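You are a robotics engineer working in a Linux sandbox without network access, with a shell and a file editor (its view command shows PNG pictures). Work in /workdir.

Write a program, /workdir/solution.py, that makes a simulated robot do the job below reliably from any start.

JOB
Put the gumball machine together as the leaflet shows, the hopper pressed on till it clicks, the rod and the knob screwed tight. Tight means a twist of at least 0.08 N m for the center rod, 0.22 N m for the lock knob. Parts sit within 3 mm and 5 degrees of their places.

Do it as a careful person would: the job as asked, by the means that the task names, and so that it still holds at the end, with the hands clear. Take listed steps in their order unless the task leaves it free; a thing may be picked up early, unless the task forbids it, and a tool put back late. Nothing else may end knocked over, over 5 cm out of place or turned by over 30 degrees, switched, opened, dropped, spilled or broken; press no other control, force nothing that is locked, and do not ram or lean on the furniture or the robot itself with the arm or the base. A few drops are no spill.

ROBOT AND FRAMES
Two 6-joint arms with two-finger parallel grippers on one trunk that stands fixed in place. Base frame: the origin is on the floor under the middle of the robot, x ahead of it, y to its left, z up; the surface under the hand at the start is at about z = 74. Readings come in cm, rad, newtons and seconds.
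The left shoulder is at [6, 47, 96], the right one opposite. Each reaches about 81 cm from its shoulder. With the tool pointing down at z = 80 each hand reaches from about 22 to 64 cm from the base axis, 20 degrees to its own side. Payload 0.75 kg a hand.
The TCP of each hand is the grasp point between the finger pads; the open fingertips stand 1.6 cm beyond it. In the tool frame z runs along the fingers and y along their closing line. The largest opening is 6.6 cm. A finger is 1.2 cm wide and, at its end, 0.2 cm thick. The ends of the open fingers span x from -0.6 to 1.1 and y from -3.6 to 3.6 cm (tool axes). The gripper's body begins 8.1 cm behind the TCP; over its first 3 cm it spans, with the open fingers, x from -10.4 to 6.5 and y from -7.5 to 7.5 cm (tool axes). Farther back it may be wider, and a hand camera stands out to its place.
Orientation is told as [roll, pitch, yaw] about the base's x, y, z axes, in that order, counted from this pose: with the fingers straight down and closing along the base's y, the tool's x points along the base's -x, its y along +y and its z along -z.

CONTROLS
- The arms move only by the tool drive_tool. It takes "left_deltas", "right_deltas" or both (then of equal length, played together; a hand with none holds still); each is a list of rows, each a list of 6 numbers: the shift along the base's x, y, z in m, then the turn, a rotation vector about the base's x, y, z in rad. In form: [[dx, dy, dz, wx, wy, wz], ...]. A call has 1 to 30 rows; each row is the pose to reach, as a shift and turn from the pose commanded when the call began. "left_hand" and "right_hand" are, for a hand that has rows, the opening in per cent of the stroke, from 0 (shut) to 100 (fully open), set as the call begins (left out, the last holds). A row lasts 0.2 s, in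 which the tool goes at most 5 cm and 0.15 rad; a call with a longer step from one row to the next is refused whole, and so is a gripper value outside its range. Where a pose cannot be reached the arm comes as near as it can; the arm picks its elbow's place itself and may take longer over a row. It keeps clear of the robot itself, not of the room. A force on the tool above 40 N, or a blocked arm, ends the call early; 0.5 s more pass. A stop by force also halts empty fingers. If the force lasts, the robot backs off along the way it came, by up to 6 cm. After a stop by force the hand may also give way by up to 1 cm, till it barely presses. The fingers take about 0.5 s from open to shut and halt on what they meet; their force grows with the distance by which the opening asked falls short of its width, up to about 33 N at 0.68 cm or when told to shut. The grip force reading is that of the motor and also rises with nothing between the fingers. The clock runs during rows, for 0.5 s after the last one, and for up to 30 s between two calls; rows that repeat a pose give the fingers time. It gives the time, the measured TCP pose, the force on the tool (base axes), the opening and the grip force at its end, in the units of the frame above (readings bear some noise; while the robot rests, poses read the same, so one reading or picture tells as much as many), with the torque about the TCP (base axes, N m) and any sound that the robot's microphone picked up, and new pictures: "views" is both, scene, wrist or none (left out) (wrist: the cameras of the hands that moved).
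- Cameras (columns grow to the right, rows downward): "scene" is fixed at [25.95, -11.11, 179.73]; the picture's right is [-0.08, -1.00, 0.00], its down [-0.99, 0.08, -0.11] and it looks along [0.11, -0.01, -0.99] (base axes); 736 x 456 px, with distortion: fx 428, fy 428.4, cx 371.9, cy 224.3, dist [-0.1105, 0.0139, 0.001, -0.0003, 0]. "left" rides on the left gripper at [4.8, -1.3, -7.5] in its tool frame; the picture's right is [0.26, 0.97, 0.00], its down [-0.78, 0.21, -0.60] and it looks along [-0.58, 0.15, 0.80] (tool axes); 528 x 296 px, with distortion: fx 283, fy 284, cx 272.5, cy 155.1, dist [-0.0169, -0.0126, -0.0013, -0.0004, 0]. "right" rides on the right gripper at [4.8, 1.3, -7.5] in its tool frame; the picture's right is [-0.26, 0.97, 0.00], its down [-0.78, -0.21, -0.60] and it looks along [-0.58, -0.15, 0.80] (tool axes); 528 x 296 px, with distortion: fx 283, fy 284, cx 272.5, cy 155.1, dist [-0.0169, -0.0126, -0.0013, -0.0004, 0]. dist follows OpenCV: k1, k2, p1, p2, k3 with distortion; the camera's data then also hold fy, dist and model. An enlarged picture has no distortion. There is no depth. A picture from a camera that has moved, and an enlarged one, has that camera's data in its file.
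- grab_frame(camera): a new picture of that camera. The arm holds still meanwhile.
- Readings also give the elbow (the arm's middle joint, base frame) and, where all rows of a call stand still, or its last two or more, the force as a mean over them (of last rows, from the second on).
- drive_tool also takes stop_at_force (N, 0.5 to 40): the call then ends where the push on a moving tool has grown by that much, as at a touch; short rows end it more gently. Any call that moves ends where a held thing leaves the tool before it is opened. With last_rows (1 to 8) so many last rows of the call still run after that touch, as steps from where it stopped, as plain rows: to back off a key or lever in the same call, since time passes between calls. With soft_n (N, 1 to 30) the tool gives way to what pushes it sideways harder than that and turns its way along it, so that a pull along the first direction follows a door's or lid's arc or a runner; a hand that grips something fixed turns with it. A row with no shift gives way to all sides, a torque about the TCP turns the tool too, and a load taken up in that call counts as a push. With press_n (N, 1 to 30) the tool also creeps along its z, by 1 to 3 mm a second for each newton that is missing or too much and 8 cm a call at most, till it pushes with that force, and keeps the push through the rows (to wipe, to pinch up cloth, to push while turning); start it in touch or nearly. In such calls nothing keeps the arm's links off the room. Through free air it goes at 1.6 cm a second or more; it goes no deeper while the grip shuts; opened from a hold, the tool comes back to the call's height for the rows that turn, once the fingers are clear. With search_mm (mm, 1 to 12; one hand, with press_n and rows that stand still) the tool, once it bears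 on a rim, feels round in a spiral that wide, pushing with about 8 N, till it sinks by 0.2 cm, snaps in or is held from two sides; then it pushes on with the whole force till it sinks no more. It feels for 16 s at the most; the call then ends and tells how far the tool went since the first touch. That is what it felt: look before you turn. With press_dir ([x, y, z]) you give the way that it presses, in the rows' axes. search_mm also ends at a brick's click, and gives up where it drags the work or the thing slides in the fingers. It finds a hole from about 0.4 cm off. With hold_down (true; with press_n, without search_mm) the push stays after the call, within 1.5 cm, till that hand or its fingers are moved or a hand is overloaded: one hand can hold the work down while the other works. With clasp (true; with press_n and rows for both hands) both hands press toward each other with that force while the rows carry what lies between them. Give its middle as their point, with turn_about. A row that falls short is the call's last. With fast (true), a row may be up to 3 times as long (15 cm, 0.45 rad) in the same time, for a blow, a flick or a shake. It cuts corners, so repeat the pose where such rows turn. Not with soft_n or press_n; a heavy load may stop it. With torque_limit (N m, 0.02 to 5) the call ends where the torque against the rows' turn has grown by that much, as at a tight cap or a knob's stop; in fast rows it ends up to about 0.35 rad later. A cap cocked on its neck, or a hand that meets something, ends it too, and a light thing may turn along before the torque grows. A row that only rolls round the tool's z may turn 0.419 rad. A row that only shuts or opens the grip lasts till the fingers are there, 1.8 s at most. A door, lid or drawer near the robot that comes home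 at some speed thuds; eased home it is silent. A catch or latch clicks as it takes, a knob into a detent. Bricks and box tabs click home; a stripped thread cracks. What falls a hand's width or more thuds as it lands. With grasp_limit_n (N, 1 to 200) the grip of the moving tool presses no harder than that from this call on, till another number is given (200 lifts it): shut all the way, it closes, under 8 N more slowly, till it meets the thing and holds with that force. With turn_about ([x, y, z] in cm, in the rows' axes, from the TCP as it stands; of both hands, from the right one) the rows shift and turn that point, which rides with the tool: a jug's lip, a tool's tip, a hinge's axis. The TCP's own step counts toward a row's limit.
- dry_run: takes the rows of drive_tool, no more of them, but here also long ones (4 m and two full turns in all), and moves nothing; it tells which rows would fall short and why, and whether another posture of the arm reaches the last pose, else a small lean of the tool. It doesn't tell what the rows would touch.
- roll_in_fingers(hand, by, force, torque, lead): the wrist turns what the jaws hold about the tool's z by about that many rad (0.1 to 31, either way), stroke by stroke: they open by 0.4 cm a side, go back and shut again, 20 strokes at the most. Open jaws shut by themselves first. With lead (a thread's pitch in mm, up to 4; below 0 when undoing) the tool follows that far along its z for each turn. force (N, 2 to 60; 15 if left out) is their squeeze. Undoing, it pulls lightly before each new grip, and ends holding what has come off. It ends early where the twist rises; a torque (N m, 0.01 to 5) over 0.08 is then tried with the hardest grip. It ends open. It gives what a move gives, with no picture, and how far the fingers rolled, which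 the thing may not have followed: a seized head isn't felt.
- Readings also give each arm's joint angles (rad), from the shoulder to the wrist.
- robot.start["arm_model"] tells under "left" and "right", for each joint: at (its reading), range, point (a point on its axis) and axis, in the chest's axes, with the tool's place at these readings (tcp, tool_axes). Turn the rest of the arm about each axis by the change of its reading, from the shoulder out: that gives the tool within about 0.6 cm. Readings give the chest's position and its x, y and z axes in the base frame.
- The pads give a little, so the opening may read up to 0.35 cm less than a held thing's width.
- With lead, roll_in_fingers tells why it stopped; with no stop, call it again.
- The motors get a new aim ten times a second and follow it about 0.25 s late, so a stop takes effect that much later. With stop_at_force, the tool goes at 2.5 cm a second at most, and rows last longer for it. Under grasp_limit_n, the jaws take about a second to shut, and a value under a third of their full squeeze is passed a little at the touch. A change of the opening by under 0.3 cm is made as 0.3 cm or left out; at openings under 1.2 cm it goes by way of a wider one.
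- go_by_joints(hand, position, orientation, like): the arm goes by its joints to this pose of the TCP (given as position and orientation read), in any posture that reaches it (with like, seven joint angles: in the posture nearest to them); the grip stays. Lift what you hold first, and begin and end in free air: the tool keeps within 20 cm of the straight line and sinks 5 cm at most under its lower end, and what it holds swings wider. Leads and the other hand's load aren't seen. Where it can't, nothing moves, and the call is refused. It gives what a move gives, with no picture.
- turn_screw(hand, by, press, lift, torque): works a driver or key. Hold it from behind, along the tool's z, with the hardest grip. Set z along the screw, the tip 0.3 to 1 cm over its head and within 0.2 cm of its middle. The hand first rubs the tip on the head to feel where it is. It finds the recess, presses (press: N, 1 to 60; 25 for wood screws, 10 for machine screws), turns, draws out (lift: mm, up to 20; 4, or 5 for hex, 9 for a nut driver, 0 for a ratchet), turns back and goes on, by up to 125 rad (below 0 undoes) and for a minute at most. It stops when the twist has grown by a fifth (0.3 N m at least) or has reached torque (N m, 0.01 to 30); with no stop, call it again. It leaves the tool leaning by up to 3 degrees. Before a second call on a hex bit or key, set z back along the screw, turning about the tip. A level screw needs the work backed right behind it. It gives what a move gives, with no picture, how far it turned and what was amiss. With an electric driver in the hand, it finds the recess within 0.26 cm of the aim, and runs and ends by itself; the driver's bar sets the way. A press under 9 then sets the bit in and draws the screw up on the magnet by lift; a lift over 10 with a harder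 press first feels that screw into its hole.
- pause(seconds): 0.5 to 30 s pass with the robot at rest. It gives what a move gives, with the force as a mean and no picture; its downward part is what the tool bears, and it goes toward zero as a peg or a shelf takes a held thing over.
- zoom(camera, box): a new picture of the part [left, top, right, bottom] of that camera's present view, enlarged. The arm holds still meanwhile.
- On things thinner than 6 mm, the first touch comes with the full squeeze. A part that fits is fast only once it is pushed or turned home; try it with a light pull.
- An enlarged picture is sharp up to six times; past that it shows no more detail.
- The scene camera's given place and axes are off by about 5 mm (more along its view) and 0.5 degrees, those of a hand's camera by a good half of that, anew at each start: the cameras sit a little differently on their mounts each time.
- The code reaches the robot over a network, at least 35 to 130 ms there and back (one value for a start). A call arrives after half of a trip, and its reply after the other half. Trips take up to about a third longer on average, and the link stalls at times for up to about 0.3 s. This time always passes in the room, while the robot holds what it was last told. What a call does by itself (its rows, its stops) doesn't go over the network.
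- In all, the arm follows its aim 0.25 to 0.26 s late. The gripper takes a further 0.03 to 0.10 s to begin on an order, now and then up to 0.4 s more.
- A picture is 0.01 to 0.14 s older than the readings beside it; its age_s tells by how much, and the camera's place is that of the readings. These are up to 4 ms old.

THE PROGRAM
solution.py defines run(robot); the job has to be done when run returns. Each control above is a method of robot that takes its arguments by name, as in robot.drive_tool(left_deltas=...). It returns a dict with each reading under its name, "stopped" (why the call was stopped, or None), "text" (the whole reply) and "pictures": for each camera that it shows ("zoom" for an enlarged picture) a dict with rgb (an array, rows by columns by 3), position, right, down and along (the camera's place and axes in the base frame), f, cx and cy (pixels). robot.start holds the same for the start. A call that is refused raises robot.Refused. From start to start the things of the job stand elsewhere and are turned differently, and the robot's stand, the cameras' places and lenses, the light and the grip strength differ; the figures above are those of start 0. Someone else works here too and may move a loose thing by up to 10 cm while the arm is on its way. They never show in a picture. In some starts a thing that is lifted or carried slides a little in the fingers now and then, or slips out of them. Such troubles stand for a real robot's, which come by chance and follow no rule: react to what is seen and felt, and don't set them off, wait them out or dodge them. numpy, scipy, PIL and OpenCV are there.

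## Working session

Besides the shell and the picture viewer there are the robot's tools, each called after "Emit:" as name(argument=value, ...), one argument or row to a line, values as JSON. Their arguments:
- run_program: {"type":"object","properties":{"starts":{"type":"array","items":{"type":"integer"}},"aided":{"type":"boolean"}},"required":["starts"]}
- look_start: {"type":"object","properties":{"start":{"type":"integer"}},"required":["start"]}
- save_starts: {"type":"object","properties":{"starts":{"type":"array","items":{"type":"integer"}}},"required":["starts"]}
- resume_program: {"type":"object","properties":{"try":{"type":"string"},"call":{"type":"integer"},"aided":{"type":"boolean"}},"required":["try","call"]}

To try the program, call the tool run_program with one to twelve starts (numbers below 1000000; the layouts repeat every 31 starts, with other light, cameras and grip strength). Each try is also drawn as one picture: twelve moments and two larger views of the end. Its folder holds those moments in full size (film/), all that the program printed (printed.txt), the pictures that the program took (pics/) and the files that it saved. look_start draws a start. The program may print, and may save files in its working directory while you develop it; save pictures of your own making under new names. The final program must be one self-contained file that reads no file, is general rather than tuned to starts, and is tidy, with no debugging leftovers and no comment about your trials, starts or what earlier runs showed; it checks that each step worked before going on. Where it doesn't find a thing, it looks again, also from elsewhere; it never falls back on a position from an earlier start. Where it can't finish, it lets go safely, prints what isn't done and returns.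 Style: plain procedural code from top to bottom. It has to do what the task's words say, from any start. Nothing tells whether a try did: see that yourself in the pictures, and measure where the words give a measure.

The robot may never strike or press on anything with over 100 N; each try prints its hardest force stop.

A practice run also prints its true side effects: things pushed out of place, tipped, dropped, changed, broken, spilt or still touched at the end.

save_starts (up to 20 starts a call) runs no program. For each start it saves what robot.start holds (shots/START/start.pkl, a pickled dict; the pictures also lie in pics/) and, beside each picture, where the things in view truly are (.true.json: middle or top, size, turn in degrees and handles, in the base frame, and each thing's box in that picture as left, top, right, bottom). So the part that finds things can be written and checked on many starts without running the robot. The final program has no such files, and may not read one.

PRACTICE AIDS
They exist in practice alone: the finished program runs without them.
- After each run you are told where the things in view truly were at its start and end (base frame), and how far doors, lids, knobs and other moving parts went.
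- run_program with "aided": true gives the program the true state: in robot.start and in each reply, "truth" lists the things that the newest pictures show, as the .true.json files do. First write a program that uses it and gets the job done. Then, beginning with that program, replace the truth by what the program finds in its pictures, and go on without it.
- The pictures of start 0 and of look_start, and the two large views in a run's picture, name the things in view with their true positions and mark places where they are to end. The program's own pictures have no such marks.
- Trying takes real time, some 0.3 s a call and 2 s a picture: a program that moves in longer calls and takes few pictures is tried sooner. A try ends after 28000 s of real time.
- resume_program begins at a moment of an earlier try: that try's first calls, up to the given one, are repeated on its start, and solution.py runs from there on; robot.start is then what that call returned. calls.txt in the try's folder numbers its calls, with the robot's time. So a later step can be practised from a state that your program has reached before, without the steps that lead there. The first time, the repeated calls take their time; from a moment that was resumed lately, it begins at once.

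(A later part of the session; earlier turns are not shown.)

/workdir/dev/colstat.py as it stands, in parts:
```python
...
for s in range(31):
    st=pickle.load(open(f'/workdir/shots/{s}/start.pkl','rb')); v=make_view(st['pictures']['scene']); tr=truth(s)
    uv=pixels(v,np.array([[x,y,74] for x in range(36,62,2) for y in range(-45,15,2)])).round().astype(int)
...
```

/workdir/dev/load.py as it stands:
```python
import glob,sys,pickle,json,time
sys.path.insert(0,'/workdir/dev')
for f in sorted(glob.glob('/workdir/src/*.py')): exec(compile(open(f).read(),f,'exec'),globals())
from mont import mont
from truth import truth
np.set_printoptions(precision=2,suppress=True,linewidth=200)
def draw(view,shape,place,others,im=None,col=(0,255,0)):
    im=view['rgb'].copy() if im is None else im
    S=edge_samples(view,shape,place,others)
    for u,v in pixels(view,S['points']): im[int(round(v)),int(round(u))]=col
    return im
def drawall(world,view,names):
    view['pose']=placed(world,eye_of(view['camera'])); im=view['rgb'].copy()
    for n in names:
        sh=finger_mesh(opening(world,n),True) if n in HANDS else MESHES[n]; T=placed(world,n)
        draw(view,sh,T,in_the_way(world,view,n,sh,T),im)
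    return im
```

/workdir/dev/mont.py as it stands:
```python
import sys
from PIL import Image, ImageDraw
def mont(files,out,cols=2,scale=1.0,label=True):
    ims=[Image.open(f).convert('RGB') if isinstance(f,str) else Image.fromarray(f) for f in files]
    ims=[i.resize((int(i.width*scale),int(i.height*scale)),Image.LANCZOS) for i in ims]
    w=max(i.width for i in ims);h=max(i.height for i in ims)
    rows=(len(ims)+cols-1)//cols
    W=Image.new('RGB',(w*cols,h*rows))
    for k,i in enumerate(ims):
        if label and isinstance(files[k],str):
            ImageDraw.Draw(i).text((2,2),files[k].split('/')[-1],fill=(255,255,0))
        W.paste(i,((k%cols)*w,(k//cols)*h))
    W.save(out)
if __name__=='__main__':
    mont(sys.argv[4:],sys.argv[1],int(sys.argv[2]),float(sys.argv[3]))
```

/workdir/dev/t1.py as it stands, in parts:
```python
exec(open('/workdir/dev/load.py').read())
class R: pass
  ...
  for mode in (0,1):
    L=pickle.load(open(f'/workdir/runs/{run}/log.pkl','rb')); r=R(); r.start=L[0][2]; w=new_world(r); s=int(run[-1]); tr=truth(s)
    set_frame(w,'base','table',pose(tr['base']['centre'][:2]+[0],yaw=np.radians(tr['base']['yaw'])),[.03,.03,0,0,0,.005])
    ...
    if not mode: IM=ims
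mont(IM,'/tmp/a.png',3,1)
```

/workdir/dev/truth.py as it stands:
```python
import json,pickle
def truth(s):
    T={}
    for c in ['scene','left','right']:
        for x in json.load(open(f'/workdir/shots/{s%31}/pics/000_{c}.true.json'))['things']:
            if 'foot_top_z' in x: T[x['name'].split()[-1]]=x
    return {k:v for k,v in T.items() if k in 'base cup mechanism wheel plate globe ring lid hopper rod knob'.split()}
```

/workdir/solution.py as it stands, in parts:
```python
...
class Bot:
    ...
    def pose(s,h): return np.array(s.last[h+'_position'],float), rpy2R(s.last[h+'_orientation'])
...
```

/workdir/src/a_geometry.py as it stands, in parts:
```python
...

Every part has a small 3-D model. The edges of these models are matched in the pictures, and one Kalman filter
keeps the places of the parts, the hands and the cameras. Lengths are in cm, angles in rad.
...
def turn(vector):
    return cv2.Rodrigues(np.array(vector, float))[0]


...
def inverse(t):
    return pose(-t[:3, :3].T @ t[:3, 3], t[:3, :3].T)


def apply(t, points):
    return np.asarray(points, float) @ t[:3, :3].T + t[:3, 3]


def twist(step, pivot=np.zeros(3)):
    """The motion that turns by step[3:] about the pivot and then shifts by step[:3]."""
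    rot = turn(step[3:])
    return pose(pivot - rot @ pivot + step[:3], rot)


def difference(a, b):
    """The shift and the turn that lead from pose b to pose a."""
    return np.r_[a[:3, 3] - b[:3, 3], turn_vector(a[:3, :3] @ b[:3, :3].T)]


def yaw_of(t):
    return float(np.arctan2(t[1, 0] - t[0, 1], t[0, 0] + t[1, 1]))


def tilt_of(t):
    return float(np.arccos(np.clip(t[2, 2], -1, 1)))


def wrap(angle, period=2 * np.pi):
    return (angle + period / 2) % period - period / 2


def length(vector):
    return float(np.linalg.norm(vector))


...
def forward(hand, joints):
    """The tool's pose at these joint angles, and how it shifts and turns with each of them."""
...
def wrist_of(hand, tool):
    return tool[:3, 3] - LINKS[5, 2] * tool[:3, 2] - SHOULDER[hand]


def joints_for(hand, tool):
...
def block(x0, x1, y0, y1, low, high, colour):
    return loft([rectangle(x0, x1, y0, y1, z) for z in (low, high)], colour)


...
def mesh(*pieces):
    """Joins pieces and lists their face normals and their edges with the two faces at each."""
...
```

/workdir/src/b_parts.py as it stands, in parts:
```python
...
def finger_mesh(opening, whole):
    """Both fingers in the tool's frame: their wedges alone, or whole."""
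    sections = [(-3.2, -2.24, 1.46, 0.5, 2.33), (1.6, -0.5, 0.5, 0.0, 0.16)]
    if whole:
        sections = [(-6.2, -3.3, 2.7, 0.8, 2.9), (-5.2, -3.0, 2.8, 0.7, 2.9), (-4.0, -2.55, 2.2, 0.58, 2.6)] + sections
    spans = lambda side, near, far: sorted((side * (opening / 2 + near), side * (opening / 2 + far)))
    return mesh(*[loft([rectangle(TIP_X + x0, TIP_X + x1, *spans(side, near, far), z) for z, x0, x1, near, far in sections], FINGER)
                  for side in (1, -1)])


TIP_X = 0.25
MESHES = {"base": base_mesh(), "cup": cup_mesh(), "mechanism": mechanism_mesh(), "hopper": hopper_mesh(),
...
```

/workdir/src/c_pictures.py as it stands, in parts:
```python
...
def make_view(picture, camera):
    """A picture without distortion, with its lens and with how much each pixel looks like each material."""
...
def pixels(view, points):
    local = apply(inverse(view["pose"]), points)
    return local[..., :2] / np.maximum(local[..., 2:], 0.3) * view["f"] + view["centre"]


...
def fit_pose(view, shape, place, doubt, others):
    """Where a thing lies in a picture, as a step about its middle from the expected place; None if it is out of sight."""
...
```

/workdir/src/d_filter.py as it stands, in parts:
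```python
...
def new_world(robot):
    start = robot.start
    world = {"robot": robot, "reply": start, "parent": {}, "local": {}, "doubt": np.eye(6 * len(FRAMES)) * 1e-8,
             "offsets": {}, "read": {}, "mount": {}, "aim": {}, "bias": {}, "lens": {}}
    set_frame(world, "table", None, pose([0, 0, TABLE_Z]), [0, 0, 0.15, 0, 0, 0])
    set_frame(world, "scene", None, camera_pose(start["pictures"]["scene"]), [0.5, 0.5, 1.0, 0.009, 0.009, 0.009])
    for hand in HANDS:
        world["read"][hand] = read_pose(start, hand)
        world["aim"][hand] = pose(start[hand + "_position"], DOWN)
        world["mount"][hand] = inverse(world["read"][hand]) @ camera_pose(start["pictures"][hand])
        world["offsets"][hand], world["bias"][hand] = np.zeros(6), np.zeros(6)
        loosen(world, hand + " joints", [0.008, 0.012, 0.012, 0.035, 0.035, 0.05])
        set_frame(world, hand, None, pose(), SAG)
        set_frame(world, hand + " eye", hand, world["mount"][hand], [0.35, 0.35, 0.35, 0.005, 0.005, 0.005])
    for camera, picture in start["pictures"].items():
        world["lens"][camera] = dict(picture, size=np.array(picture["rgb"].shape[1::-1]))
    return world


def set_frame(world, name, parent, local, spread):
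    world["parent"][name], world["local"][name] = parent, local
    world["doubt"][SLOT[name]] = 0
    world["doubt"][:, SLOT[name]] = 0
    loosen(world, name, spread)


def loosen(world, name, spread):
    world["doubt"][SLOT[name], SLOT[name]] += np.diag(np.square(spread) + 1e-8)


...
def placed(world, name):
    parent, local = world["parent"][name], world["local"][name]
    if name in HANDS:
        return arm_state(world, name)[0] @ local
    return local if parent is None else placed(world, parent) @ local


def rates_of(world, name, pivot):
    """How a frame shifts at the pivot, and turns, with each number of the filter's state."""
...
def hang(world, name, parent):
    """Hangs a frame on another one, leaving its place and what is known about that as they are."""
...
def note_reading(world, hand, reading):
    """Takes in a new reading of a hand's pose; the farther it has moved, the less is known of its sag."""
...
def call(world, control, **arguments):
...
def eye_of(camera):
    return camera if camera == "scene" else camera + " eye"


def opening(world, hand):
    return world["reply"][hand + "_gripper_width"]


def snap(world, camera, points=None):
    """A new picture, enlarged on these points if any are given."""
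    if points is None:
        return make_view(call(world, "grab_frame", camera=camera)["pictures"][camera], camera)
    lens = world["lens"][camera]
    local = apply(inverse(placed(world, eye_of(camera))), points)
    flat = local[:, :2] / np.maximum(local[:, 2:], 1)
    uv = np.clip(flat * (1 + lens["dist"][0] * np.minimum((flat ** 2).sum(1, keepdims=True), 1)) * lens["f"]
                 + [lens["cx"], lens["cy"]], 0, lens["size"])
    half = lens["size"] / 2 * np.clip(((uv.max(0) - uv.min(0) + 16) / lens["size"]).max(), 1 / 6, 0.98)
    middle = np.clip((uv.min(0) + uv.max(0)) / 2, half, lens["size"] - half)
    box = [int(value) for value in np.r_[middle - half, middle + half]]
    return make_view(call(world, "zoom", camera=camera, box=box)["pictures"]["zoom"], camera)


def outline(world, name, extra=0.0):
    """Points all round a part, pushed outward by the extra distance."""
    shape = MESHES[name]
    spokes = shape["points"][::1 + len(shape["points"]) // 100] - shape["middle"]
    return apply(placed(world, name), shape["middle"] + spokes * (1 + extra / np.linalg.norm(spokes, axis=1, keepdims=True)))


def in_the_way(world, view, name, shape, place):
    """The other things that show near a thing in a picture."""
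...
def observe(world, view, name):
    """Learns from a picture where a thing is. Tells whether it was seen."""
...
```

```bash
cd /workdir && sed -i 's/^TIP_X = 0.25/TIP_X = 0.35/; s/sections = \[(-3.2, -2.24, 1.46, 0.5, 2.33), (1.6, -0.5, 0.5, 0.0, 0.16)\]/sections = [(-3.3, -2.24, 1.46, 0.5, 2.33), (1.5, -0.5, 0.5, 0.0, 0.16)]/' src/b_parts.py && cat > dev/t2.py <<'EOF'
exec(open('/workdir/dev/load.py').read())
ims=[]
for s in (0,5,11,16,28,30):
    st=pickle.load(open(f'/workdir/shots/{s}/start.pkl','rb')); v=make_view(st['pictures']['scene'],'scene'); k=4
    X,Y=np.meshgrid(np.arange(100,15,-1/k),np.arange(45,-70,-1/k),indexing='ij')
    uv=pixels(v,np.dstack([X,Y,np.full_like(X,74)])).astype(np.float32); im=cv2.remap(v['rgb'],uv[...,0],uv[...,1],cv2.INTER_LINEAR)
    f=lambda x,y:(int((45-y)*k),int((100-x)*k))
    cv2.circle(im,f(6,-47),51*k,(0,255,0)); cv2.circle(im,f(6,-47),57*k,(255,255,0)); cv2.circle(im,f(6,47),66*k,(0,255,255))
    for n,t in truth(s).items(): cv2.circle(im,f(*t['centre'][:2]),int(t['size'][0]/2*k),(255,0,255))
    cv2.putText(im,'%d cam %s'%(s,v['pose'][:3,3].round()),(2,12),0,.45,(255,255,0)); ims.append(im)
mont(ims,'/tmp/a.png',3,1)
print([round(length(np.array(truth(s)['base']['centre'][:2])-[6,-47])) for s in range(31)])
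EOF
python3 dev/t2.py
```

```text
[50, 59, 58, 55, 53, 70, 55, 55, 51, 59, 51, 76, 51, 58, 54, 58, 65, 52, 53, 55, 49, 57, 58, 56, 50, 57, 45, 57, 65, 60, 64]
```

View /tmp/a.png

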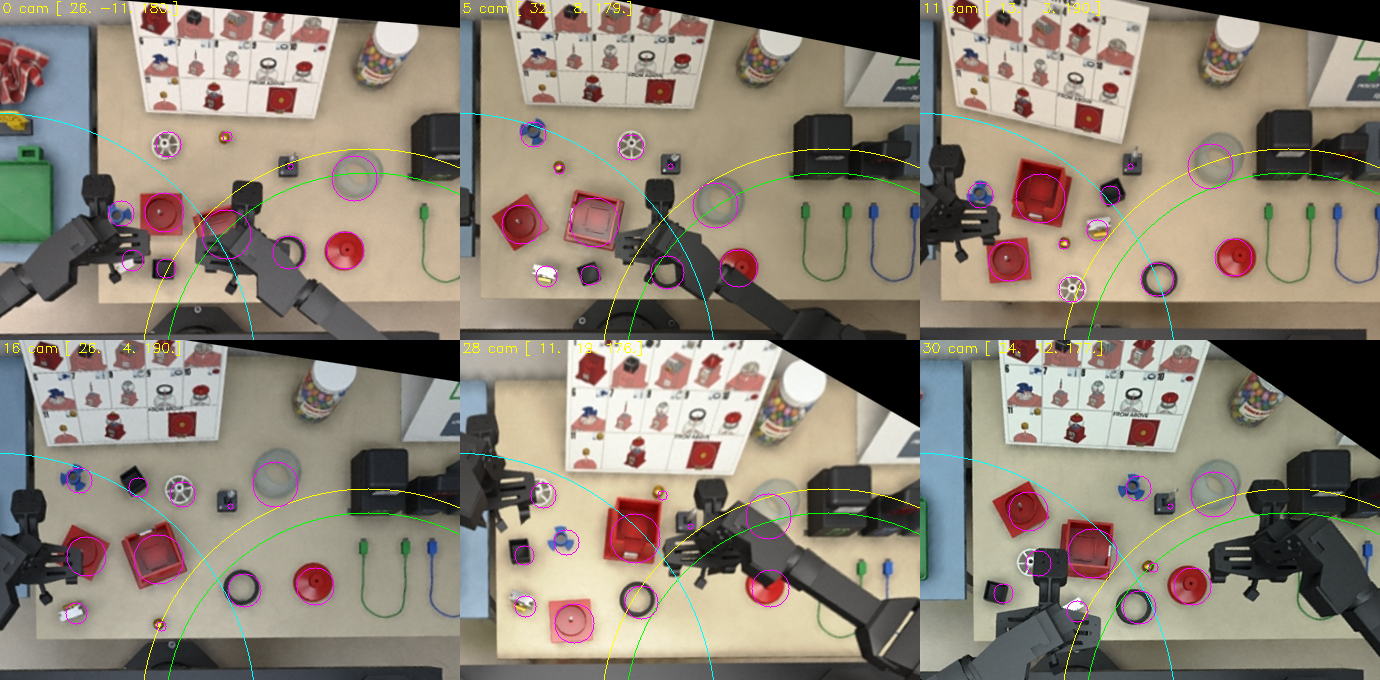

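```bash
cd /workdir/src && python3 - <<'EOF'
import re
s=open('d_filter.py').read()
s=s.replace('''"offsets": {}, "read": {}, "mount": {}, "aim": {}, "bias": {}, "lens": {}}''','''"offsets": {}, "read": {}, "mount": {}, "aim": {}, "bias": {}, "way": {}, "lens": {}, "held": {}}''')
s=s.replace('''world["aim"][hand] = pose(start[hand + "_position"], DOWN)''','''world["aim"][hand] = joints_for(hand, pose(start[hand + "_position"], DOWN))''')
s=s.replace('''world["offsets"][hand], world["bias"][hand] = np.zeros(6), np.zeros(6)''','''world["offsets"][hand], world["bias"][hand], world["way"][hand] = np.zeros((3, 6))''')
s=s.replace('''    if points is None:
        return make_view(call(world, "grab_frame", camera=camera)["pictures"][camera], camera)
    lens = world["lens"][camera]
''','''    if points is None:
        view = make_view(call(world, "grab_frame", camera=camera)["pictures"][camera], camera)
    else:
        view = make_view(call(world, "zoom", camera=camera, box=box_round(world, camera, points))["pictures"]["zoom"], camera)
    if camera in HANDS:
        note_reading(world, camera, view["pose"] @ inverse(world["mount"][camera]))
    view["pose"] = placed(world, eye_of(camera))
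    return view


def box_round(world, camera, points):
    lens = world["lens"][camera]
''')
s=s.replace('''    box = [int(value) for value in np.r_[middle - half, middle + half]]
    return make_view(call(world, "zoom", camera=camera, box=box)["pictures"]["zoom"], camera)
''','''    return [int(value) for value in np.r_[middle - half, middle + half]]
''')
s=s.replace('''    if name in HANDS:
        others = [(mesh(block(-4, 4, -9, 9, -3.3, -3.0, FINGER)), place)] * 0
    else:
        others = in_the_way(world, view, name, shape, place)
    fit = fit_pose(view, shape, place, doubt, others)
''','''    fit = fit_pose(view, shape, place, doubt, [] if name in HANDS else in_the_way(world, view, name, shape, place))
''')
open('d_filter.py','w').write(s)
EOF
cat > e_moving.py <<'EOF'
# ---------------------------------------------------------------- moving

SPAN = 59.7
FULL_OPENING = 6.6
SLACK = np.array([0.0035, 0.014, 0.008, 0.0045, 0.0045, 0.0045])
BACK_OFF = np.array([0.015, 0.05, 0.03, 0.03, 0.03, 0.03])
BODIES = {"base": (6.4, 6.4, 0, 9.0), "cup": (2.5, 2.4, 0, 3.8), "mechanism": (2.8, 1.9, 0, 4.5), "hopper": (5.2, 5.2, 0, 5.0),
          "wheel": (0, 0, 3.4, 2.5), "plate": (0, 0, 3.4, 1.6), "rod": (0, 0, 0.8, 11.0), "globe": (0, 0, 6.0, 9.6),
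          "ring": (0, 0, 4.4, 1.2), "lid": (0, 0, 4.85, 3.1), "knob": (0, 0, 1.4, 2.1), "stand": (2.6, 2.6, 0, 2.5)}
HAND_POINTS = np.vstack([np.mgrid[-3:3:3j, -7.5:7.5:7j, -12:-8.1:2j].reshape(3, -1).T,
                         np.mgrid[3:6.8:2j, -3.5:3.5:3j, -11:-7.3:2j].reshape(3, -1).T,
                         np.mgrid[-10.4:-5:3j, -4:4:4j, -11:-8.1:2j].reshape(3, -1).T,
                         np.mgrid[-14:-11:2j, -4:4:4j, -16:-11:2j].reshape(3, -1).T,
                         np.mgrid[-4:4:3j, -4:4:3j, -26:-14:4j].reshape(3, -1).T])


class Trouble(Exception):
    pass


def hand_points(width):
    fingers = [(x, side * (width / 2 + y), z) for side in (1, -1) for z, x0, x1, thick in
               ((1.5, -0.15, 0.85, 0.2), (0, -0.7, 1.2, 0.85), (-1.6, -1.3, 1.5, 1.55), (-3.3, -1.9, 1.8, 2.3), (-5.3, -2.7, 3.2, 2.9))
               for x in (x0, x1) for y in (0, thick)]
    return np.vstack([HAND_POINTS, fingers])


def obstacles(world, without=()):
    """The things that stand in the room, each as its pose and the rounded box about it."""
    return [(placed(world, name), BODIES[name]) for name in BODIES
            if name in world["local"] and name not in without and world["parent"][name] not in HANDS]


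def sideways_gap(thing, points):
    place, (x, y, radius, _) = thing
    local = np.abs((points[..., :2] - place[:2, 3]) @ turn([0, 0, yaw_of(place)])[:2, :2]) - [x, y]
    return np.linalg.norm(np.maximum(local, 0), axis=-1) + np.minimum(local.max(-1), 0) - radius


def clearance(world, things, points):
    """The least distance from these points to the things and to what leans behind the parts."""
    gaps = [(world["back"] + 0.3 * (points[:, 2] - TABLE_Z) - points[:, 0]).min()]
    for thing in things:
        gaps.append(np.maximum(sideways_gap(thing, points), points[:, 2] - thing[0][2, 3] - thing[1][3]).min())
    return min(gaps)


def in_reach(hand, tool, span=SPAN):
    joints = joints_for(hand, tool)
    return 22 < length(wrist_of(hand, tool)) < span and abs(joints[3]) < 1.2 and 0.3 < joints[4] < 2.1 and abs(joints[5]) < 2.6


def heading(hand, point):
    return float(np.arctan2(point[1] - SHOULDER[hand][1], point[0] - SHOULDER[hand][0]))


def raised(t, height):
    return pose(UP * height) @ t


def joints_to(world, hand, goal):
    """The joint readings at which the tool truly is at the goal; a goal that is too far is drawn in."""
    goal = goal @ inverse(world["local"][hand])
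    wrist = wrist_of(hand, goal)
    too_far = max(1 - np.sqrt(max((SPAN + 0.3) ** 2 - wrist[2] ** 2, 1)) / length(wrist[:2]), 0)
    return joints_for(hand, pose(-too_far * wrist * [1, 1, 0]) @ goal) - world["offsets"][hand]


def percent(width):
    return float(np.clip(100 * width / FULL_OPENING, 0, 100))


def drive(world, hand, aims, width=None, **options):
    """Plays a list of joint aims as rows, with more rows put in where a step would be too long."""
    path = [world["aim"][hand]]
    for aim in aims:
        step = difference(forward(hand, aim)[0], forward(hand, path[-1])[0])
        path += list(np.linspace(path[-1], aim, 2 + int(max(length(step[:3]) / 4.5, length(step[3:]) / 0.135)))[1:])
    if width is not None:
        options[hand + "_hand"] = percent(width)
    for first in range(1, len(path), 22):
        start = forward(hand, world["aim"][hand])[0]
        rows = [(difference(forward(hand, aim)[0], start) * [0.01, 0.01, 0.01, 1, 1, 1]).tolist() for aim in path[first:first + 22]]
        reply = call(world, "drive_tool", **{hand + "_deltas": rows}, **options)
        world["aim"][hand] = path[first:first + 22][-1]
        if reply["stopped"]:
            resume_from_reading(world, hand)
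            break
    return reply


def resume_from_reading(world, hand):
    world["aim"][hand] = joints_for(hand, world["read"][hand]) + world["bias"][hand]


def glide(world, hand, goals, pace=3.5, free=True, **options):
    """Goes along straight lines through the goals. Each joint is led by the slack that its friction makes."""
    joints, here, aims = joints_for(hand, world["read"][hand]), placed(world, hand), []
    for goal in goals:
        step, first, last = difference(goal, here), joints_to(world, hand, here), joints_to(world, hand, goal)
        count = 1 + int(max(length(step[:3]) / pace, np.abs(last - first).max() / 0.12, length(step[3:]) / 0.12))
        shares = np.arange(1, count + 1) / count
        if goal is goals[-1]:
            shares = np.r_[shares[:-1], 1 - np.array([0.45, 0.15, 0, 0]) / count]
        for share in shares:
            rot = forward(hand, first + share * (last - first) + world["offsets"][hand])[0] @ world["local"][hand]
            after = joints_to(world, hand, pose(here[:3, 3] + share * step[:3], rot[:3, :3]))
            world["way"][hand] = np.where(np.abs(after - joints) > 0.002, np.sign(after - joints), world["way"][hand])
            joints = after
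            aims.append(joints + world["bias"][hand] + SLACK * world["way"][hand])
        here = goal
    reply = drive(world, hand, aims, **options)
    if free and not reply["stopped"]:
        world["bias"][hand] = world["bias"][hand] + 0.8 * (joints - joints_for(hand, world["read"][hand]))
    return reply


def settle(world, hand, goal, point, tolerance, tries=8, scale=1.0):
    """Brings a point of the tool close to where the goal has it, coming each time from above and from the same side."""
    for attempt in range(tries):
        joints = joints_to(world, hand, goal)
        way = np.where(joints_to(world, hand, raised(goal, -1)) - joints > 1e-3, 1.0, -1.0)
        way[[0, 3, 5]] = -1
        rest = joints + world["bias"][hand] + SLACK * way
        world["way"][hand] = way
        drive(world, hand, [rest - way * BACK_OFF * scale * share for share in (1, 1, 1, 0.6, 0.3, 0.1, 0, 0)])
        world["bias"][hand] = world["bias"][hand] + (0.9 if attempt == 0 else 0.5) * (joints - joints_for(hand, world["read"][hand]))
        miss = apply(placed(world, hand), point) - apply(goal, point)
        if length(miss[:2]) < tolerance and abs(miss[2]) < max(2 * tolerance, 0.12):
            return True
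    return False


def carried_points(world, hand):
    """Points of a hand and of what it holds, in the tool's frame."""
    points = hand_points(opening(world, hand))
    if hand in world["held"]:
        points = np.vstack([points, apply(inverse(placed(world, hand)), outline(world, world["held"][hand]))])
    return points


def travel(world, hand, goal, **options):
    """Goes up, over everything that stands on the way, and down to the goal."""
    here, points, things = placed(world, hand), carried_points(world, hand), obstacles(world)
    first, last = joints_to(world, hand, here), joints_to(world, hand, goal)
    height = min(here[2, 3], goal[2, 3])
    for share in np.linspace(0, 1, 25):
        place = here[:3, 3] + share * (goal[:3, 3] - here[:3, 3])
        spots = apply(pose(place * [1, 1, 0], forward(hand, first + share * (last - first))[0][:3, :3]), points)
        height = max(height, TABLE_Z + 2 - spots[:, 2].min())
        for thing in things:
            near = sideways_gap(thing, spots) < 2.5
            if near.any():
                height = max(height, thing[0][2, 3] + thing[1][3] + 2.2 - spots[near, 2].min())
    goals = [raised(end, height - end[2, 3]) for end in (here, goal) if end[2, 3] < height - 0.3]
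    if here[2, 3] >= height - 0.3 and goals and length(difference(goal, here)[:2]) < 0.5:
        goals = []
    return glide(world, hand, goals + [goal], **options)


def park(world, hand):
    side = np.sign(SHOULDER[hand][1])
    goal = pose([30, 58 * side, 106], turn([0, 0, 0.4 * side]) @ DOWN)
    if length(difference(goal, placed(world, hand))[:3]) > 4:
        glide(world, hand, [raised(placed(world, hand), max(104 - placed(world, hand)[2, 3], 0)), goal], pace=4.2)


def set_fingers(world, hand, width, rows=4, **options):
    return drive(world, hand, [world["aim"][hand]] * rows, width, **options)


def calibrate(world, hand):
    """Finds how the hand's camera sits, from the fingers in its own pictures."""
    for width in (FULL_OPENING, 3.0):
        set_fingers(world, hand, width)
        tips = [(x, y * (width / 2 + 2), z) for x, z in ((-1.5, 2), (2, -1)) for y in (1, -1)]
        observe(world, snap(world, hand, apply(placed(world, hand), tips)), hand)
    set_fingers(world, hand, FULL_OPENING)


def view_pose(world, hand, name, yaw):
    """A free pose from which the hand's camera has a part in view, with the hand turned as near to this yaw as it can."""
    middle, things, points = apply(placed(world, name), MESHES[name]["middle"]), obstacles(world), hand_points(FULL_OPENING)
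    nearest = 13 + 1.3 * MESHES[name]["radius"]
    towards = heading(hand, middle)
    yaws = towards + np.linspace(-2.4, 2.4, 17)
    choices = [(abs(wrap(way - yaw)) + 3 * lean + extra / 6, way, lean, nearest + extra)
               for way in np.r_[yaw, yaws] for lean in (0, 0.15, 0.3, 0.45) for extra in (0, 3, 6, 10, 15)]
    for _, way, lean, distance in sorted(choices):
        rot = turn([0, 0, way]) @ turn([0, -lean, 0]) @ DOWN
        tool = pose(middle - rot @ (world["mount"][hand][:3, 3] + distance * np.array([-0.47, -0.1 * world["mount"][hand][1, 3], 0.87])), rot)
        if in_reach(hand, tool, SPAN - 1) and clearance(world, things, apply(tool, points)) > 2.5:
            return tool
    raise Trouble(f"there is no place from which to look at the {name}")


EOF
cat > f_handling.py <<'EOF'
# ---------------------------------------------------------------- picking up and putting down

# For each part: the height of the fingertips, the width between them, the opening on the way there, and for a
# part that is taken by its wall the wall's distance from the middle.
GRIPS = {"base": (6.2, 0.58, 3.0, 4.91), "cup": (2.0, 4.8, 6.6, 0), "mechanism": (2.5, 2.27, 4.2, 0), "hopper": (1.8, 0.96, 3.0, 0),
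         "wheel": (1.2, 2.14, 4.2, 0), "plate": (0.6, 3.4, 5.2, 0), "rod": (4.6, 1.39, 3.6, 0), "globe": (8.5, 0.25, 2.4, 3.72),
         "ring": (0.35, 1.08, 3.0, 3.86), "lid": (2.0, 3.17, 5.2, 0), "knob": (0.35, 2.8, 5.0, 0)}
GRIP_STEPS = {"base": 4, "cup": 4, "mechanism": 2, "rod": 6}
TIP = np.array([0.3, 0, 1.5])


def grips(name):
    """The poses, in a part's frame, in which a tool can hold it, each with its lean."""
    height, _, _, wall = GRIPS[name]
    count = GRIP_STEPS.get(name, 24)
    tip = TIP * [name not in ("rod", "knob"), 1, 1]
    for lean in (0, 0.17, 0.33, 0.48, 0.62, 0.75):
        for yaw in np.arange(count) * 2 * np.pi / count:
            for side in ((1, -1) if wall else (0,)):
                spot = turn([0, 0, yaw]) @ [0, side * wall, height + 0.4 * lean] + [0, 0.39 * (name == "mechanism"), 0]
                rot = turn([0, 0, yaw]) @ turn([0, -lean, 0]) @ DOWN
                yield pose(spot - rot @ tip + turn([0, 0, yaw]) @ [0.8 * lean, 0, 0], rot), lean


def grip_cost(world, things, hand, name, tool):
    """How awkward it is to have the hand at this pose; None where it can't be."""
    if not in_reach(hand, tool):
        return None
    points = apply(tool, hand_points(GRIPS[name][2]))
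    room = min(clearance(world, things, points), points[:len(HAND_POINTS), 2].min() - TABLE_Z - 1)
    if room < 0.6:
        return None
    return 0.2 * abs(joints_for(hand, tool)[5]) + 0.5 * max(3 - room, 0) + 0.15 * max(length(wrist_of(hand, tool)) - 56, 0)


def grip_choices(world, name, hands=HANDS, upright=False):
    """The ways to pick up a part where it is, best first, as (cost, hand, tool pose in the part's frame)."""
    place, things, choices = placed(world, name), obstacles(world, [name]), []
    for grip, lean in grips(name):
        for hand in hands:
            cost = None if upright and lean else grip_cost(world, things, hand, name, place @ grip)
            if cost is not None:
                choices.append((cost + 2.5 * lean + 0.3 * (hand == "left"), hand, grip))
    return sorted(choices, key=lambda choice: choice[0])


def look_at(world, hand, name, extra=1.0):
    return observe(world, snap(world, hand, outline(world, name, extra)), name)


def pick(world, name, hand, grip):
    """Looks at a part, takes it with this grip and lifts it a little. Tells whether it is held."""
    _, width, wide, _ = GRIPS[name]
    park(world, HANDS[hand == "left"])
    travel(world, hand, view_pose(world, hand, name, yaw_of(placed(world, name) @ grip @ pose(rot=DOWN))), width=FULL_OPENING)
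    if not (look_at(world, hand, name, 3.0) and look_at(world, hand, name)):
        return False
    above = BODIES[name][3] - GRIPS[name][0] + 1.5
    travel(world, hand, raised(placed(world, name) @ grip, min(above, 4.5 if name != "rod" else 99)))
    look_at(world, hand, name)
    set_fingers(world, hand, wide, 2)
    settle(world, hand, raised(placed(world, name) @ grip, above), TIP, 0.15, 3)
    glide(world, hand, [placed(world, name) @ grip], pace=1.0)
    print("   pick miss", (difference(placed(world, hand), placed(world, name) @ grip) * [10, 10, 10, 57, 57, 57]).round(1))
    set_fingers(world, hand, 0, 6)
    print("   width", opening(world, hand))
    take_along(world, hand, name, grip)
    glide(world, hand, [raised(placed(world, hand), 4)], pace=1.5)
    return look_at(world, hand, name) and look_at(world, hand, name)


def take_along(world, hand, name, grip):
    """Hangs a part on the hand whose fingers have just shut on it and drawn it to their middle."""
    local = inverse(placed(world, hand)) @ placed(world, name)
    local[1, 3] -= apply(local @ grip, TIP)[1]
    set_frame(world, name, hand, local, [0.15, 0.15, 0.15, 0.04, 0.04, 0.05])
    world["held"][hand] = name


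def let_go(world, hand, parent, spread):
    name = world["held"].pop(hand)
    hang(world, name, parent)
    loosen(world, name, spread)
    set_fingers(world, hand, GRIPS[name][2], 4)


EOF
cat > /workdir/dev/devrun.py <<'EOF'

# ---- dev harness
import pickle,traceback,time
LOG=[]; OBS=[]; TRUTH={}
np.set_printoptions(precision=2,suppress=True,linewidth=200)
class Proxy:
    def __init__(s,r): s.r=r; s.start=r.start; s.Refused=r.Refused; s.note(r.start)
    def note(s,rep):
        t=rep.get('truth')
        if t:
            for x in (t if isinstance(t,list) else t['things']):
                n=x['name'].split()[-1]
                if n in MESHES and 'foot_top_z' in x: TRUTH[n]=x
    def __getattr__(s,n):
        def f(**kw):
            rep=getattr(s.r,n)(**kw); s.note(rep); LOG.append((n,kw,{k:v for k,v in rep.items() if k not in('pictures',)}))
            extra=[l for l in rep['text'].split('\n') if not l.startswith(('left','right','chest','clock','truth','picture','zoom','1','2','3','4','5','6')) and l.strip()]
            if n not in('zoom','grab_frame') and (extra or rep['stopped']): print('   #%d %s: %s'%(len(LOG),n,' | '.join(extra)[:420]))
            return rep
        return f
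_measure=measure
def measure(world,view,name):
    before=placed(world,name); f=_measure(world,view,name)
    OBS.append(dict(call=len(LOG),name=name,view={k:v for k,v in view.items() if k not in('image','looks')},before=before,fit=f,
        frames={n:placed(world,n) for n in world['local']},parent=dict(world['parent']),width={h:opening(world,h) for h in HANDS},doubt=None if f is None else f['rates']@world['doubt']@f['rates'].T))
    if VERBOSE: print('   obs%d #%d %s %s'%(len(OBS)-1,len(LOG),view['camera'],name),'none' if f is None else 'n%d m%.2f s%.0f %s'%(f['count'],f['merit'],f['surprise'],(f['step']*[10,10,10,57,57,57]).round(1)))
    return f
VERBOSE=True
def from_truth(world):
    for n,x in TRUTH.items():
        set_frame(world,n,'table',pose([x['centre'][0],x['centre'][1],x['foot_top_z'][0]-74],yaw=np.radians(x['yaw'])),[.3,.3,0,0,0,.03])
    x=TRUTH['rod']; set_frame(world,'stand','table',pose([x['centre'][0],x['centre'][1],0]),[.3,.3,0,0,0,.03])
    world['back']=x['centre'][0]+11
def tell(world,*names):
    for n in names:
        x=TRUTH[n]; T=placed(world,n); c=apply(T,[0,0,BODIES[n][3]/2])
        print('   TRUE',n,x['centre'],x['yaw'],'tilt',x['tilt'],x['foot_top_z'],'| est',c.round(2),round(np.degrees(yaw_of(T)),1),'tilt',round(np.degrees(tilt_of(T)),1))
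def run(robot):
    t0=time.process_time()
    try: main(Proxy(robot))
    except Exception: traceback.print_exc(file=__import__('sys').stdout)
    finally: pickle.dump(dict(log=LOG,obs=OBS),open('log.pkl','wb')); print('cpu',round(time.process_time()-t0),'calls',len(LOG))
EOF
cat > /workdir/dev/x1.py <<'EOF'
SEATS = {"cup": (0, 0.73, 4.19), "mechanism": (0, -4.91, 4.48), "hopper": (0, 0, 8.36), "wheel": (0, 0, 9.44), "plate": (0, 0, 10.33)}
def main(robot):
    world=new_world(robot); from_truth(world)
    for h in HANDS: park(world,h)
    for h in HANDS: calibrate(world,h)
    for name in NAMES:
        ch=grip_choices(world,name)
        print(name,len(ch)); _,hand,grip=ch[0]
        ok=pick(world,name,hand,grip); print('picked',ok,hand,round(np.degrees(tilt_of(grip@pose(rot=DOWN))))); tell(world,name)
        call(world,'pause',seconds=1.0); print('   force',world['reply'][hand+'_mean force'])
        glide(world,hand,[raised(placed(world,hand),-4.1)],pace=1.0,free=False)
        let_go(world,hand,'table',[.1,.1,.1,.03,.03,.03])
        glide(world,hand,[raised(placed(world,hand),8)])
        T=world['local'][name]; set_frame(world,name,'table',pose(T[:3,3]*[1,1,0]+[0,0,.4*(name=='rod')],yaw=yaw_of(T)),[.3,.3,0,0,0,.05])
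NAMES='base cup mechanism hopper wheel plate rod globe ring lid knob'.split()
EOF
cat > /workdir/dev/mk.sh <<'EOF'
#!/bin/bash
cd /workdir; cat src/*.py dev/devrun.py "$@" > solution.py; python3 -m py_compile solution.py && rm -rf __pycache__
EOF
chmod +x /workdir/dev/mk.sh; /workdir/dev/mk.sh dev/x1.py
```

```text
(no output)
```

Emit:
run_program(
  starts=[8],
  aided=true,
)

```text
start 8: the program ran to its end; ended at 126 s after 83 calls; force stops 0; side effects: none; picture: runs/011_start8/film.png
truly, at the start (base frame, cm): machine base middle [46.7, -16.3, 78.5], turned -91.0 degrees; coin cup middle [35.6, -6.9, 75.9], turned -178.0 degrees; coin mechanism middle [29.0, 11.3, 76.2], turned -101.0 degrees; candy wheel middle [63.8, -5.4, 75.2], turned -75.0 degrees; brush plate middle [53.9, 8.7, 74.8], turned 17.0 degrees; globe middle [56.4, -44.5, 78.8], turned 139.0 degrees; sealing ring middle [32.3, -23.5, 74.6], turned -44.0 degrees; machine lid middle [39.2, -41.7, 75.5], turned 56.0 degrees; hopper middle [41.8, 9.2, 76.5], turned 164.0 degrees; center rod middle [58.3, -27.5, 79.9], turned 90.0 degrees; lock knob middle [60.7, -13.8, 75.0], turned -14.0 degrees
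truly, at the end (base frame, cm): machine base middle [46.5, -16.8, 78.5], turned -89.0 degrees; coin cup middle [35.7, -7.0, 75.9], turned -178.0 degrees; coin mechanism middle [29.0, 11.1, 76.2], turned -101.0 degrees; candy wheel middle [63.8, -5.4, 75.2], turned -75.0 degrees; brush plate middle [53.9, 8.7, 74.8], turned 17.0 degrees; globe middle [56.4, -44.5, 78.8], turned 139.0 degrees; sealing ring middle [32.3, -23.5, 74.6], turned -44.0 degrees; machine lid middle [39.2, -41.7, 75.5], turned 56.0 degrees; hopper middle [41.7, 9.2, 76.5], turned 164.0 degrees; center rod middle [58.3, -27.5, 79.9], turned 90.0 degrees; lock knob middle [60.7, -13.8, 75.0], turned -14.0 degrees; green lead middle [36.0, -66.5, 74.3]; green plug middle [46.7, -61.3, 74.6], turned -90.0 degrees; green tray middle [51.6, 44.5, 75.4], turned -90.0 degrees; green plug middle [46.7, -71.7, 74.6], turned -90.0 degrees; price flag middle [68.8, 39.0, 78.8], turned -90.0 degrees
ght base n727 m0.58 s1 [ 0.1 -0.1  0.1  0.   0.1 -0. ]
   obs6 #17 right base n437 m0.57 s4 [ 2.4  0.7  0.4  0.1 -0.   0.2]
   pick miss [-0.2  0.4 -0.9 -0.1 -0.1  0.2]
   width 0.58
   obs7 #24 right base n298 m0.53 s5 [ 1.2 -0.6 -0.1 -1.7 -1.5  0.2]
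   obs8 #25 right base n302 m0.55 s3 [-0.1 -0.   0.1 -0.2  0.   0.1]
picked True right 0
   TRUE base [46.0, -16.9, 79.1] -91.0 tilt 5 [74.0, 84.2] | est [ 46.14 -17.08  79.36] -90.4 tilt 4.4
   force [2.14, 2.04, -14.6]
cup 22
   obs9 #31 right cup n378 m0.56 s3 [ 4.  -4.4 -0.5 -0.   0.1  0.5]
   obs10 #32 right cup n384 m0.54 s3 [ 0.2 -0.2 -0.4  0.1  0.1  0.2]
   obs11 #34 right cup n447 m0.43 s2 [ 0.2 -0.8 -0.   0.   0.2  0.1]
   pick miss [-0.3 -0.5 -0.2 -0.2  0.  -0.4]
   width 4.68
   obs12 #42 right cup n416 m0.49 s1 [ 0.3 -0.2  1.7 -0.4  0.5 -0.3]
   obs13 #43 right cup n407 m0.49 s0 [-0.  0.  0. -0. -0.  0.]
picked True right 10
   TRUE cup [36.0, -6.8, 79.7] -178.0 tilt 0 [77.8, 81.7] | est [36.14 -7.   79.87] -177.4 tilt 0.5
   force [1.85, 2.77, -1.91]
mechanism 11
   obs14 #50 left mechanism n375 m0.65 s4 [ 3.   2.4  2.7 -0.2  1.2  4.2]
   obs15 #51 left mechanism n380 m0.63 s2 [ 0.1 -0.1  0.   0.1  0.  -0. ]
   obs16 #53 left mechanism n372 m0.64 s2 [ 0.2 -0.   0.   0.1  0.2 -0.2]
   pick miss [-1.   0.3  0.7 -0.1 -0.3  0. ]
   width 2.64
   obs17 #60 left mechanism n373 m0.67 s4 [ 1.6  1.5  0.1 -0.2 -1.7  0.1]
   obs18 #61 left mechanism n371 m0.67 s0 [-0. -0.  0. -0. -0.  0.]
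picked True left 0
   TRUE mechanism [28.9, 11.3, 79.5] -101.0 tilt 2 [77.1, 81.8] | est [29.26 11.33 79.52] -99.7 tilt 1.3
   force [0.04, 0.34, -3.63]
hopper 113
   obs19 #67 left hopper n404 m0.71 s13 [ 0.3  1.5 -3.4  0.1  0.7  1. ]
   obs20 #68 left hopper n506 m0.72 s2 [ 0.1 -0.1 -0.  -0.1  0.1 -0. ]
   obs21 #70 left hopper n578 m0.62 s2 [-0.6 -0.2  0.5 -0.1  0.2 -0. ]
   pick miss [-0.7  0.6  0.3  0.1  0.4  0.2]
   width 0.94
   obs22 #78 left hopper n400 m0.61 s0 [-0.7  0.8  0.1 -0.5 -0.2 -0.4]
   obs23 #79 left hopper n408 m0.60 s0 [-0.  0. -0.  0.  0.  0.]
picked True left 0
   TRUE hopper [41.6, 9.3, 79.5] 164.0 tilt 1 [77.0, 82.1] | est [41.77  9.25 79.56] 164.2 tilt 0.5
   force [0.12, -0.34, -3.67]
wheel 0
Traceback (most recent call last):
  File "solution.py", line 985, in run
    try: main(Proxy(robot))
         ~~~~^^^^^^^^^^^^^^
  File "solution.py", line 995, in main
    print(name,len(ch)); _,hand,grip=ch[0]
                                     ~~^^^
IndexError: list index out of range
cpu 3 calls 83
```

```bash
cd /workdir && python3 - <<'EOF'
s=open('dev/devrun.py').read()
s=s.replace("np.set_printoptions(","import builtins\nDBG=open('dbg.txt','w')\ndef print(*a,**k):\n    builtins.print(*a,file=DBG,flush=True)\ndef say(*a):\n    print(*a); builtins.print(*a)\nnp.set_printoptions(",1)
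s=s.replace("except Exception: traceback.print_exc(file=__import__('sys').stdout)","except Exception: say(traceback.format_exc()[-700:])")
open('dev/devrun.py','w').write(s)
EOF
cat >> dev/load.py <<'EOF'
class _R: pass
def world_of(s):
    r=_R(); r.start=pickle.load(open(f'/workdir/shots/{s}/start.pkl','rb')); w=new_world(r); tr=truth(s)
    for n,x in tr.items(): set_frame(w,n,'table',pose([x['centre'][0],x['centre'][1],x['foot_top_z'][0]-74],yaw=np.radians(x['yaw'])),[.3,.3,0,0,0,.03])
    x=tr['rod']; set_frame(w,'stand','table',pose([x['centre'][0],x['centre'][1],0]),[.3,.3,0,0,0,.03]); w['back']=x['centre'][0]+11
    return w
def run_dir(r): return glob.glob(f'/workdir/runs/{r}*')[0]
def load_run(r): return pickle.load(open(run_dir(r)+'/log.pkl','rb'))
def obs_view(o):
    v=o['view']; P=v['pose']
    return make_view(dict(rgb=v['rgb'],f=v['f'],cx=v['centre'][0],cy=v['centre'][1],position=P[:3,3],right=P[:3,0],down=P[:3,1],along=P[:3,2]),v['camera'])
def obs_things(o):
    n=o['name']; sh=finger_mesh(o['width'][n],False) if n in HANDS else MESHES[n]
    oth=[] if n in HANDS else [(MESHES[k],T) for k,T in o['frames'].items() if k in MESHES and k!=n]+[(finger_mesh(o['width'][h],True),o['frames'][h]) for h in HANDS]
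    T=o['before']; A=T if o['fit'] is None else twist(o['fit']['step'],apply(T,sh['middle']))@T
    return sh,T,A,oth
def show(r,idx,cols=3,scale=1,gamma=.8,raw=False,prior=False):
    O=load_run(r)['obs'] if isinstance(r,str) else r; ims=[]
    for i in idx:
        o=O[i]; v=obs_view(o); sh,T,A,oth=obs_things(o); im=(255*(v['rgb']/255)**gamma).astype(np.uint8)
        if prior: draw(v,sh,T,oth,im,(255,0,255))
        if not raw: draw(v,sh,A,oth,im)
        cv2.putText(im,'%d %s %s %s'%(i,v['camera'],o['name'],'' if o['fit'] is None else '%.2f'%o['fit']['merit']),(2,12),0,.45,(255,255,0))
        ims.append(cv2.resize(im,(528,int(im.shape[0]*528/im.shape[1])),interpolation=cv2.INTER_AREA) if im.shape[1]>528 else im)
    mont(ims,'/tmp/a.png',cols,scale)
EOF
cat > /tmp/t.py <<'EOF'
exec(open('/workdir/dev/load.py').read())
w=world_of(8); name='wheel'; place,things=placed(w,name),obstacles(w,[name])
for g,l in grips(name):
    t=place@g; q=joints_for('right',t)
    if abs(q[3])<.3 and abs(q[5])<1: p=apply(t,hand_points(4.2)); print(l,length(wrist_of('right',t)),q,clearance(w,things,p),p[:len(HAND_POINTS),2].min())
show('011',[6,7,11,12,16,17,21,22,23])
EOF
python3 /tmp/t.py
```

```text
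0 71.4074098696343 [0.62 1.36 0.2  0.   1.58 0.88] -5.238015496343763 84.0
0 71.46089839905456 [0.62 1.36 0.2  0.   1.58 0.62] -4.689999999999998 84.0
0 71.49782116275617 [0.62 1.36 0.2  0.   1.58 0.36] -5.238015496343763 84.0
0 71.5156889151132 [0.62 1.36 0.2  0.   1.58 0.1 ] -4.774163274117484 84.0
0 71.51329840267448 [ 0.62  1.36  0.2   0.    1.58 -0.16] -3.3300540957138196 84.0
0 71.49081055687128 [ 0.63  1.36  0.2   0.    1.58 -0.42] -1.0041016151377562 84.0
0 71.4497400492705 [ 0.63  1.36  0.2   0.    1.58 -0.68] 0.6414534539936625 84.0
0 71.39285678553563 [ 0.63  1.36  0.2   0.    1.58 -0.94] 1.2399999999999949 84.0
0.17 69.2315724184287 [ 0.66  1.37  0.2  -0.14  1.48  0.93] -2.435412394503345 82.84146067986866
0.17 68.63928595158144 [ 0.65  1.37  0.2  -0.1   1.44  0.66] -1.8129476500609911 82.84146067986866
0.17 68.22717368059944 [ 0.64  1.37  0.2  -0.06  1.42  0.38] -2.435412394503345 82.84146067986866
0.17 68.02677002546007 [ 0.63  1.37  0.2  -0.02  1.41  0.11] -2.1898343233481086 82.84146067986866
0.17 68.05361897251493 [ 0.62  1.37  0.2   0.03  1.41 -0.17] -1.0929491763075703 82.84146067986866
0.17 68.30562997356574 [ 0.6   1.37  0.2   0.07  1.42 -0.45] 0.7804921365358837 82.84146067986866
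0.17 68.76330184534025 [ 0.59  1.37  0.2   0.11  1.45 -0.72] 1.1853019045085205 82.84146067986866
0.17 69.39176980282801 [ 0.59  1.37  0.2   0.14  1.48 -0.99] 1.081846425955277 82.84146067986866
0.33 67.33588315788565 [ 0.7   1.38  0.2  -0.27  1.38  0.99] 0.39220563294652777 81.55089293848316
0.33 66.11058095232104 [ 0.68  1.38  0.2  -0.21  1.31  0.71] 1.095535722525355 81.55089293848316
0.33 65.2507939183979 [ 0.66  1.38  0.2  -0.13  1.26  0.42] 0.39220563294652777 81.55089293848316
0.33 64.8304681895594 [ 0.63  1.38  0.2  -0.04  1.24  0.12] 0.40069850832705356 81.55089293848316
0.33 64.88686710844323 [ 0.61  1.38  0.2   0.06  1.24 -0.19] 1.1204355732448903 81.55089293848316
0.33 65.41494700532583 [ 0.58  1.38  0.2   0.15  1.27 -0.49] 2.3122506885629264 81.55089293848316
0.33 66.36813722974311 [ 0.56  1.38  0.2   0.23  1.33 -0.77] 1.6293528306086955 81.55089293848316
0.48 62.63896541420294 [ 0.68  1.4   0.2  -0.21  1.11  0.47] 0.7502640912959491 80.19599067943805
0.48 62.00492592997973 [ 0.64  1.4   0.2  -0.06  1.07  0.13] 0.9465716987169781 80.19599067943805
0.48 62.09013795321535 [ 0.6   1.4   0.2   0.1   1.08 -0.21] 0.4778718937214137 80.19599067943805
0.48 62.885948631306874 [ 0.56  1.4   0.2   0.24  1.13 -0.54] 2.0385710761705926 80.19599067943805
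0.62 59.60187272595964 [ 0.64  1.24  0.56 -0.11  0.73  0.18] 0.17217008734071815 78.83340187513782
0.62 59.71412892248411 [ 0.59  1.25  0.54  0.17  0.75 -0.28] -0.3861247508772614 78.83340187513782
0.75 57.64514991521202 [ 0.65  1.14  0.82 -0.2   0.44  0.27] -0.3586844848213442 77.50821010593795
```

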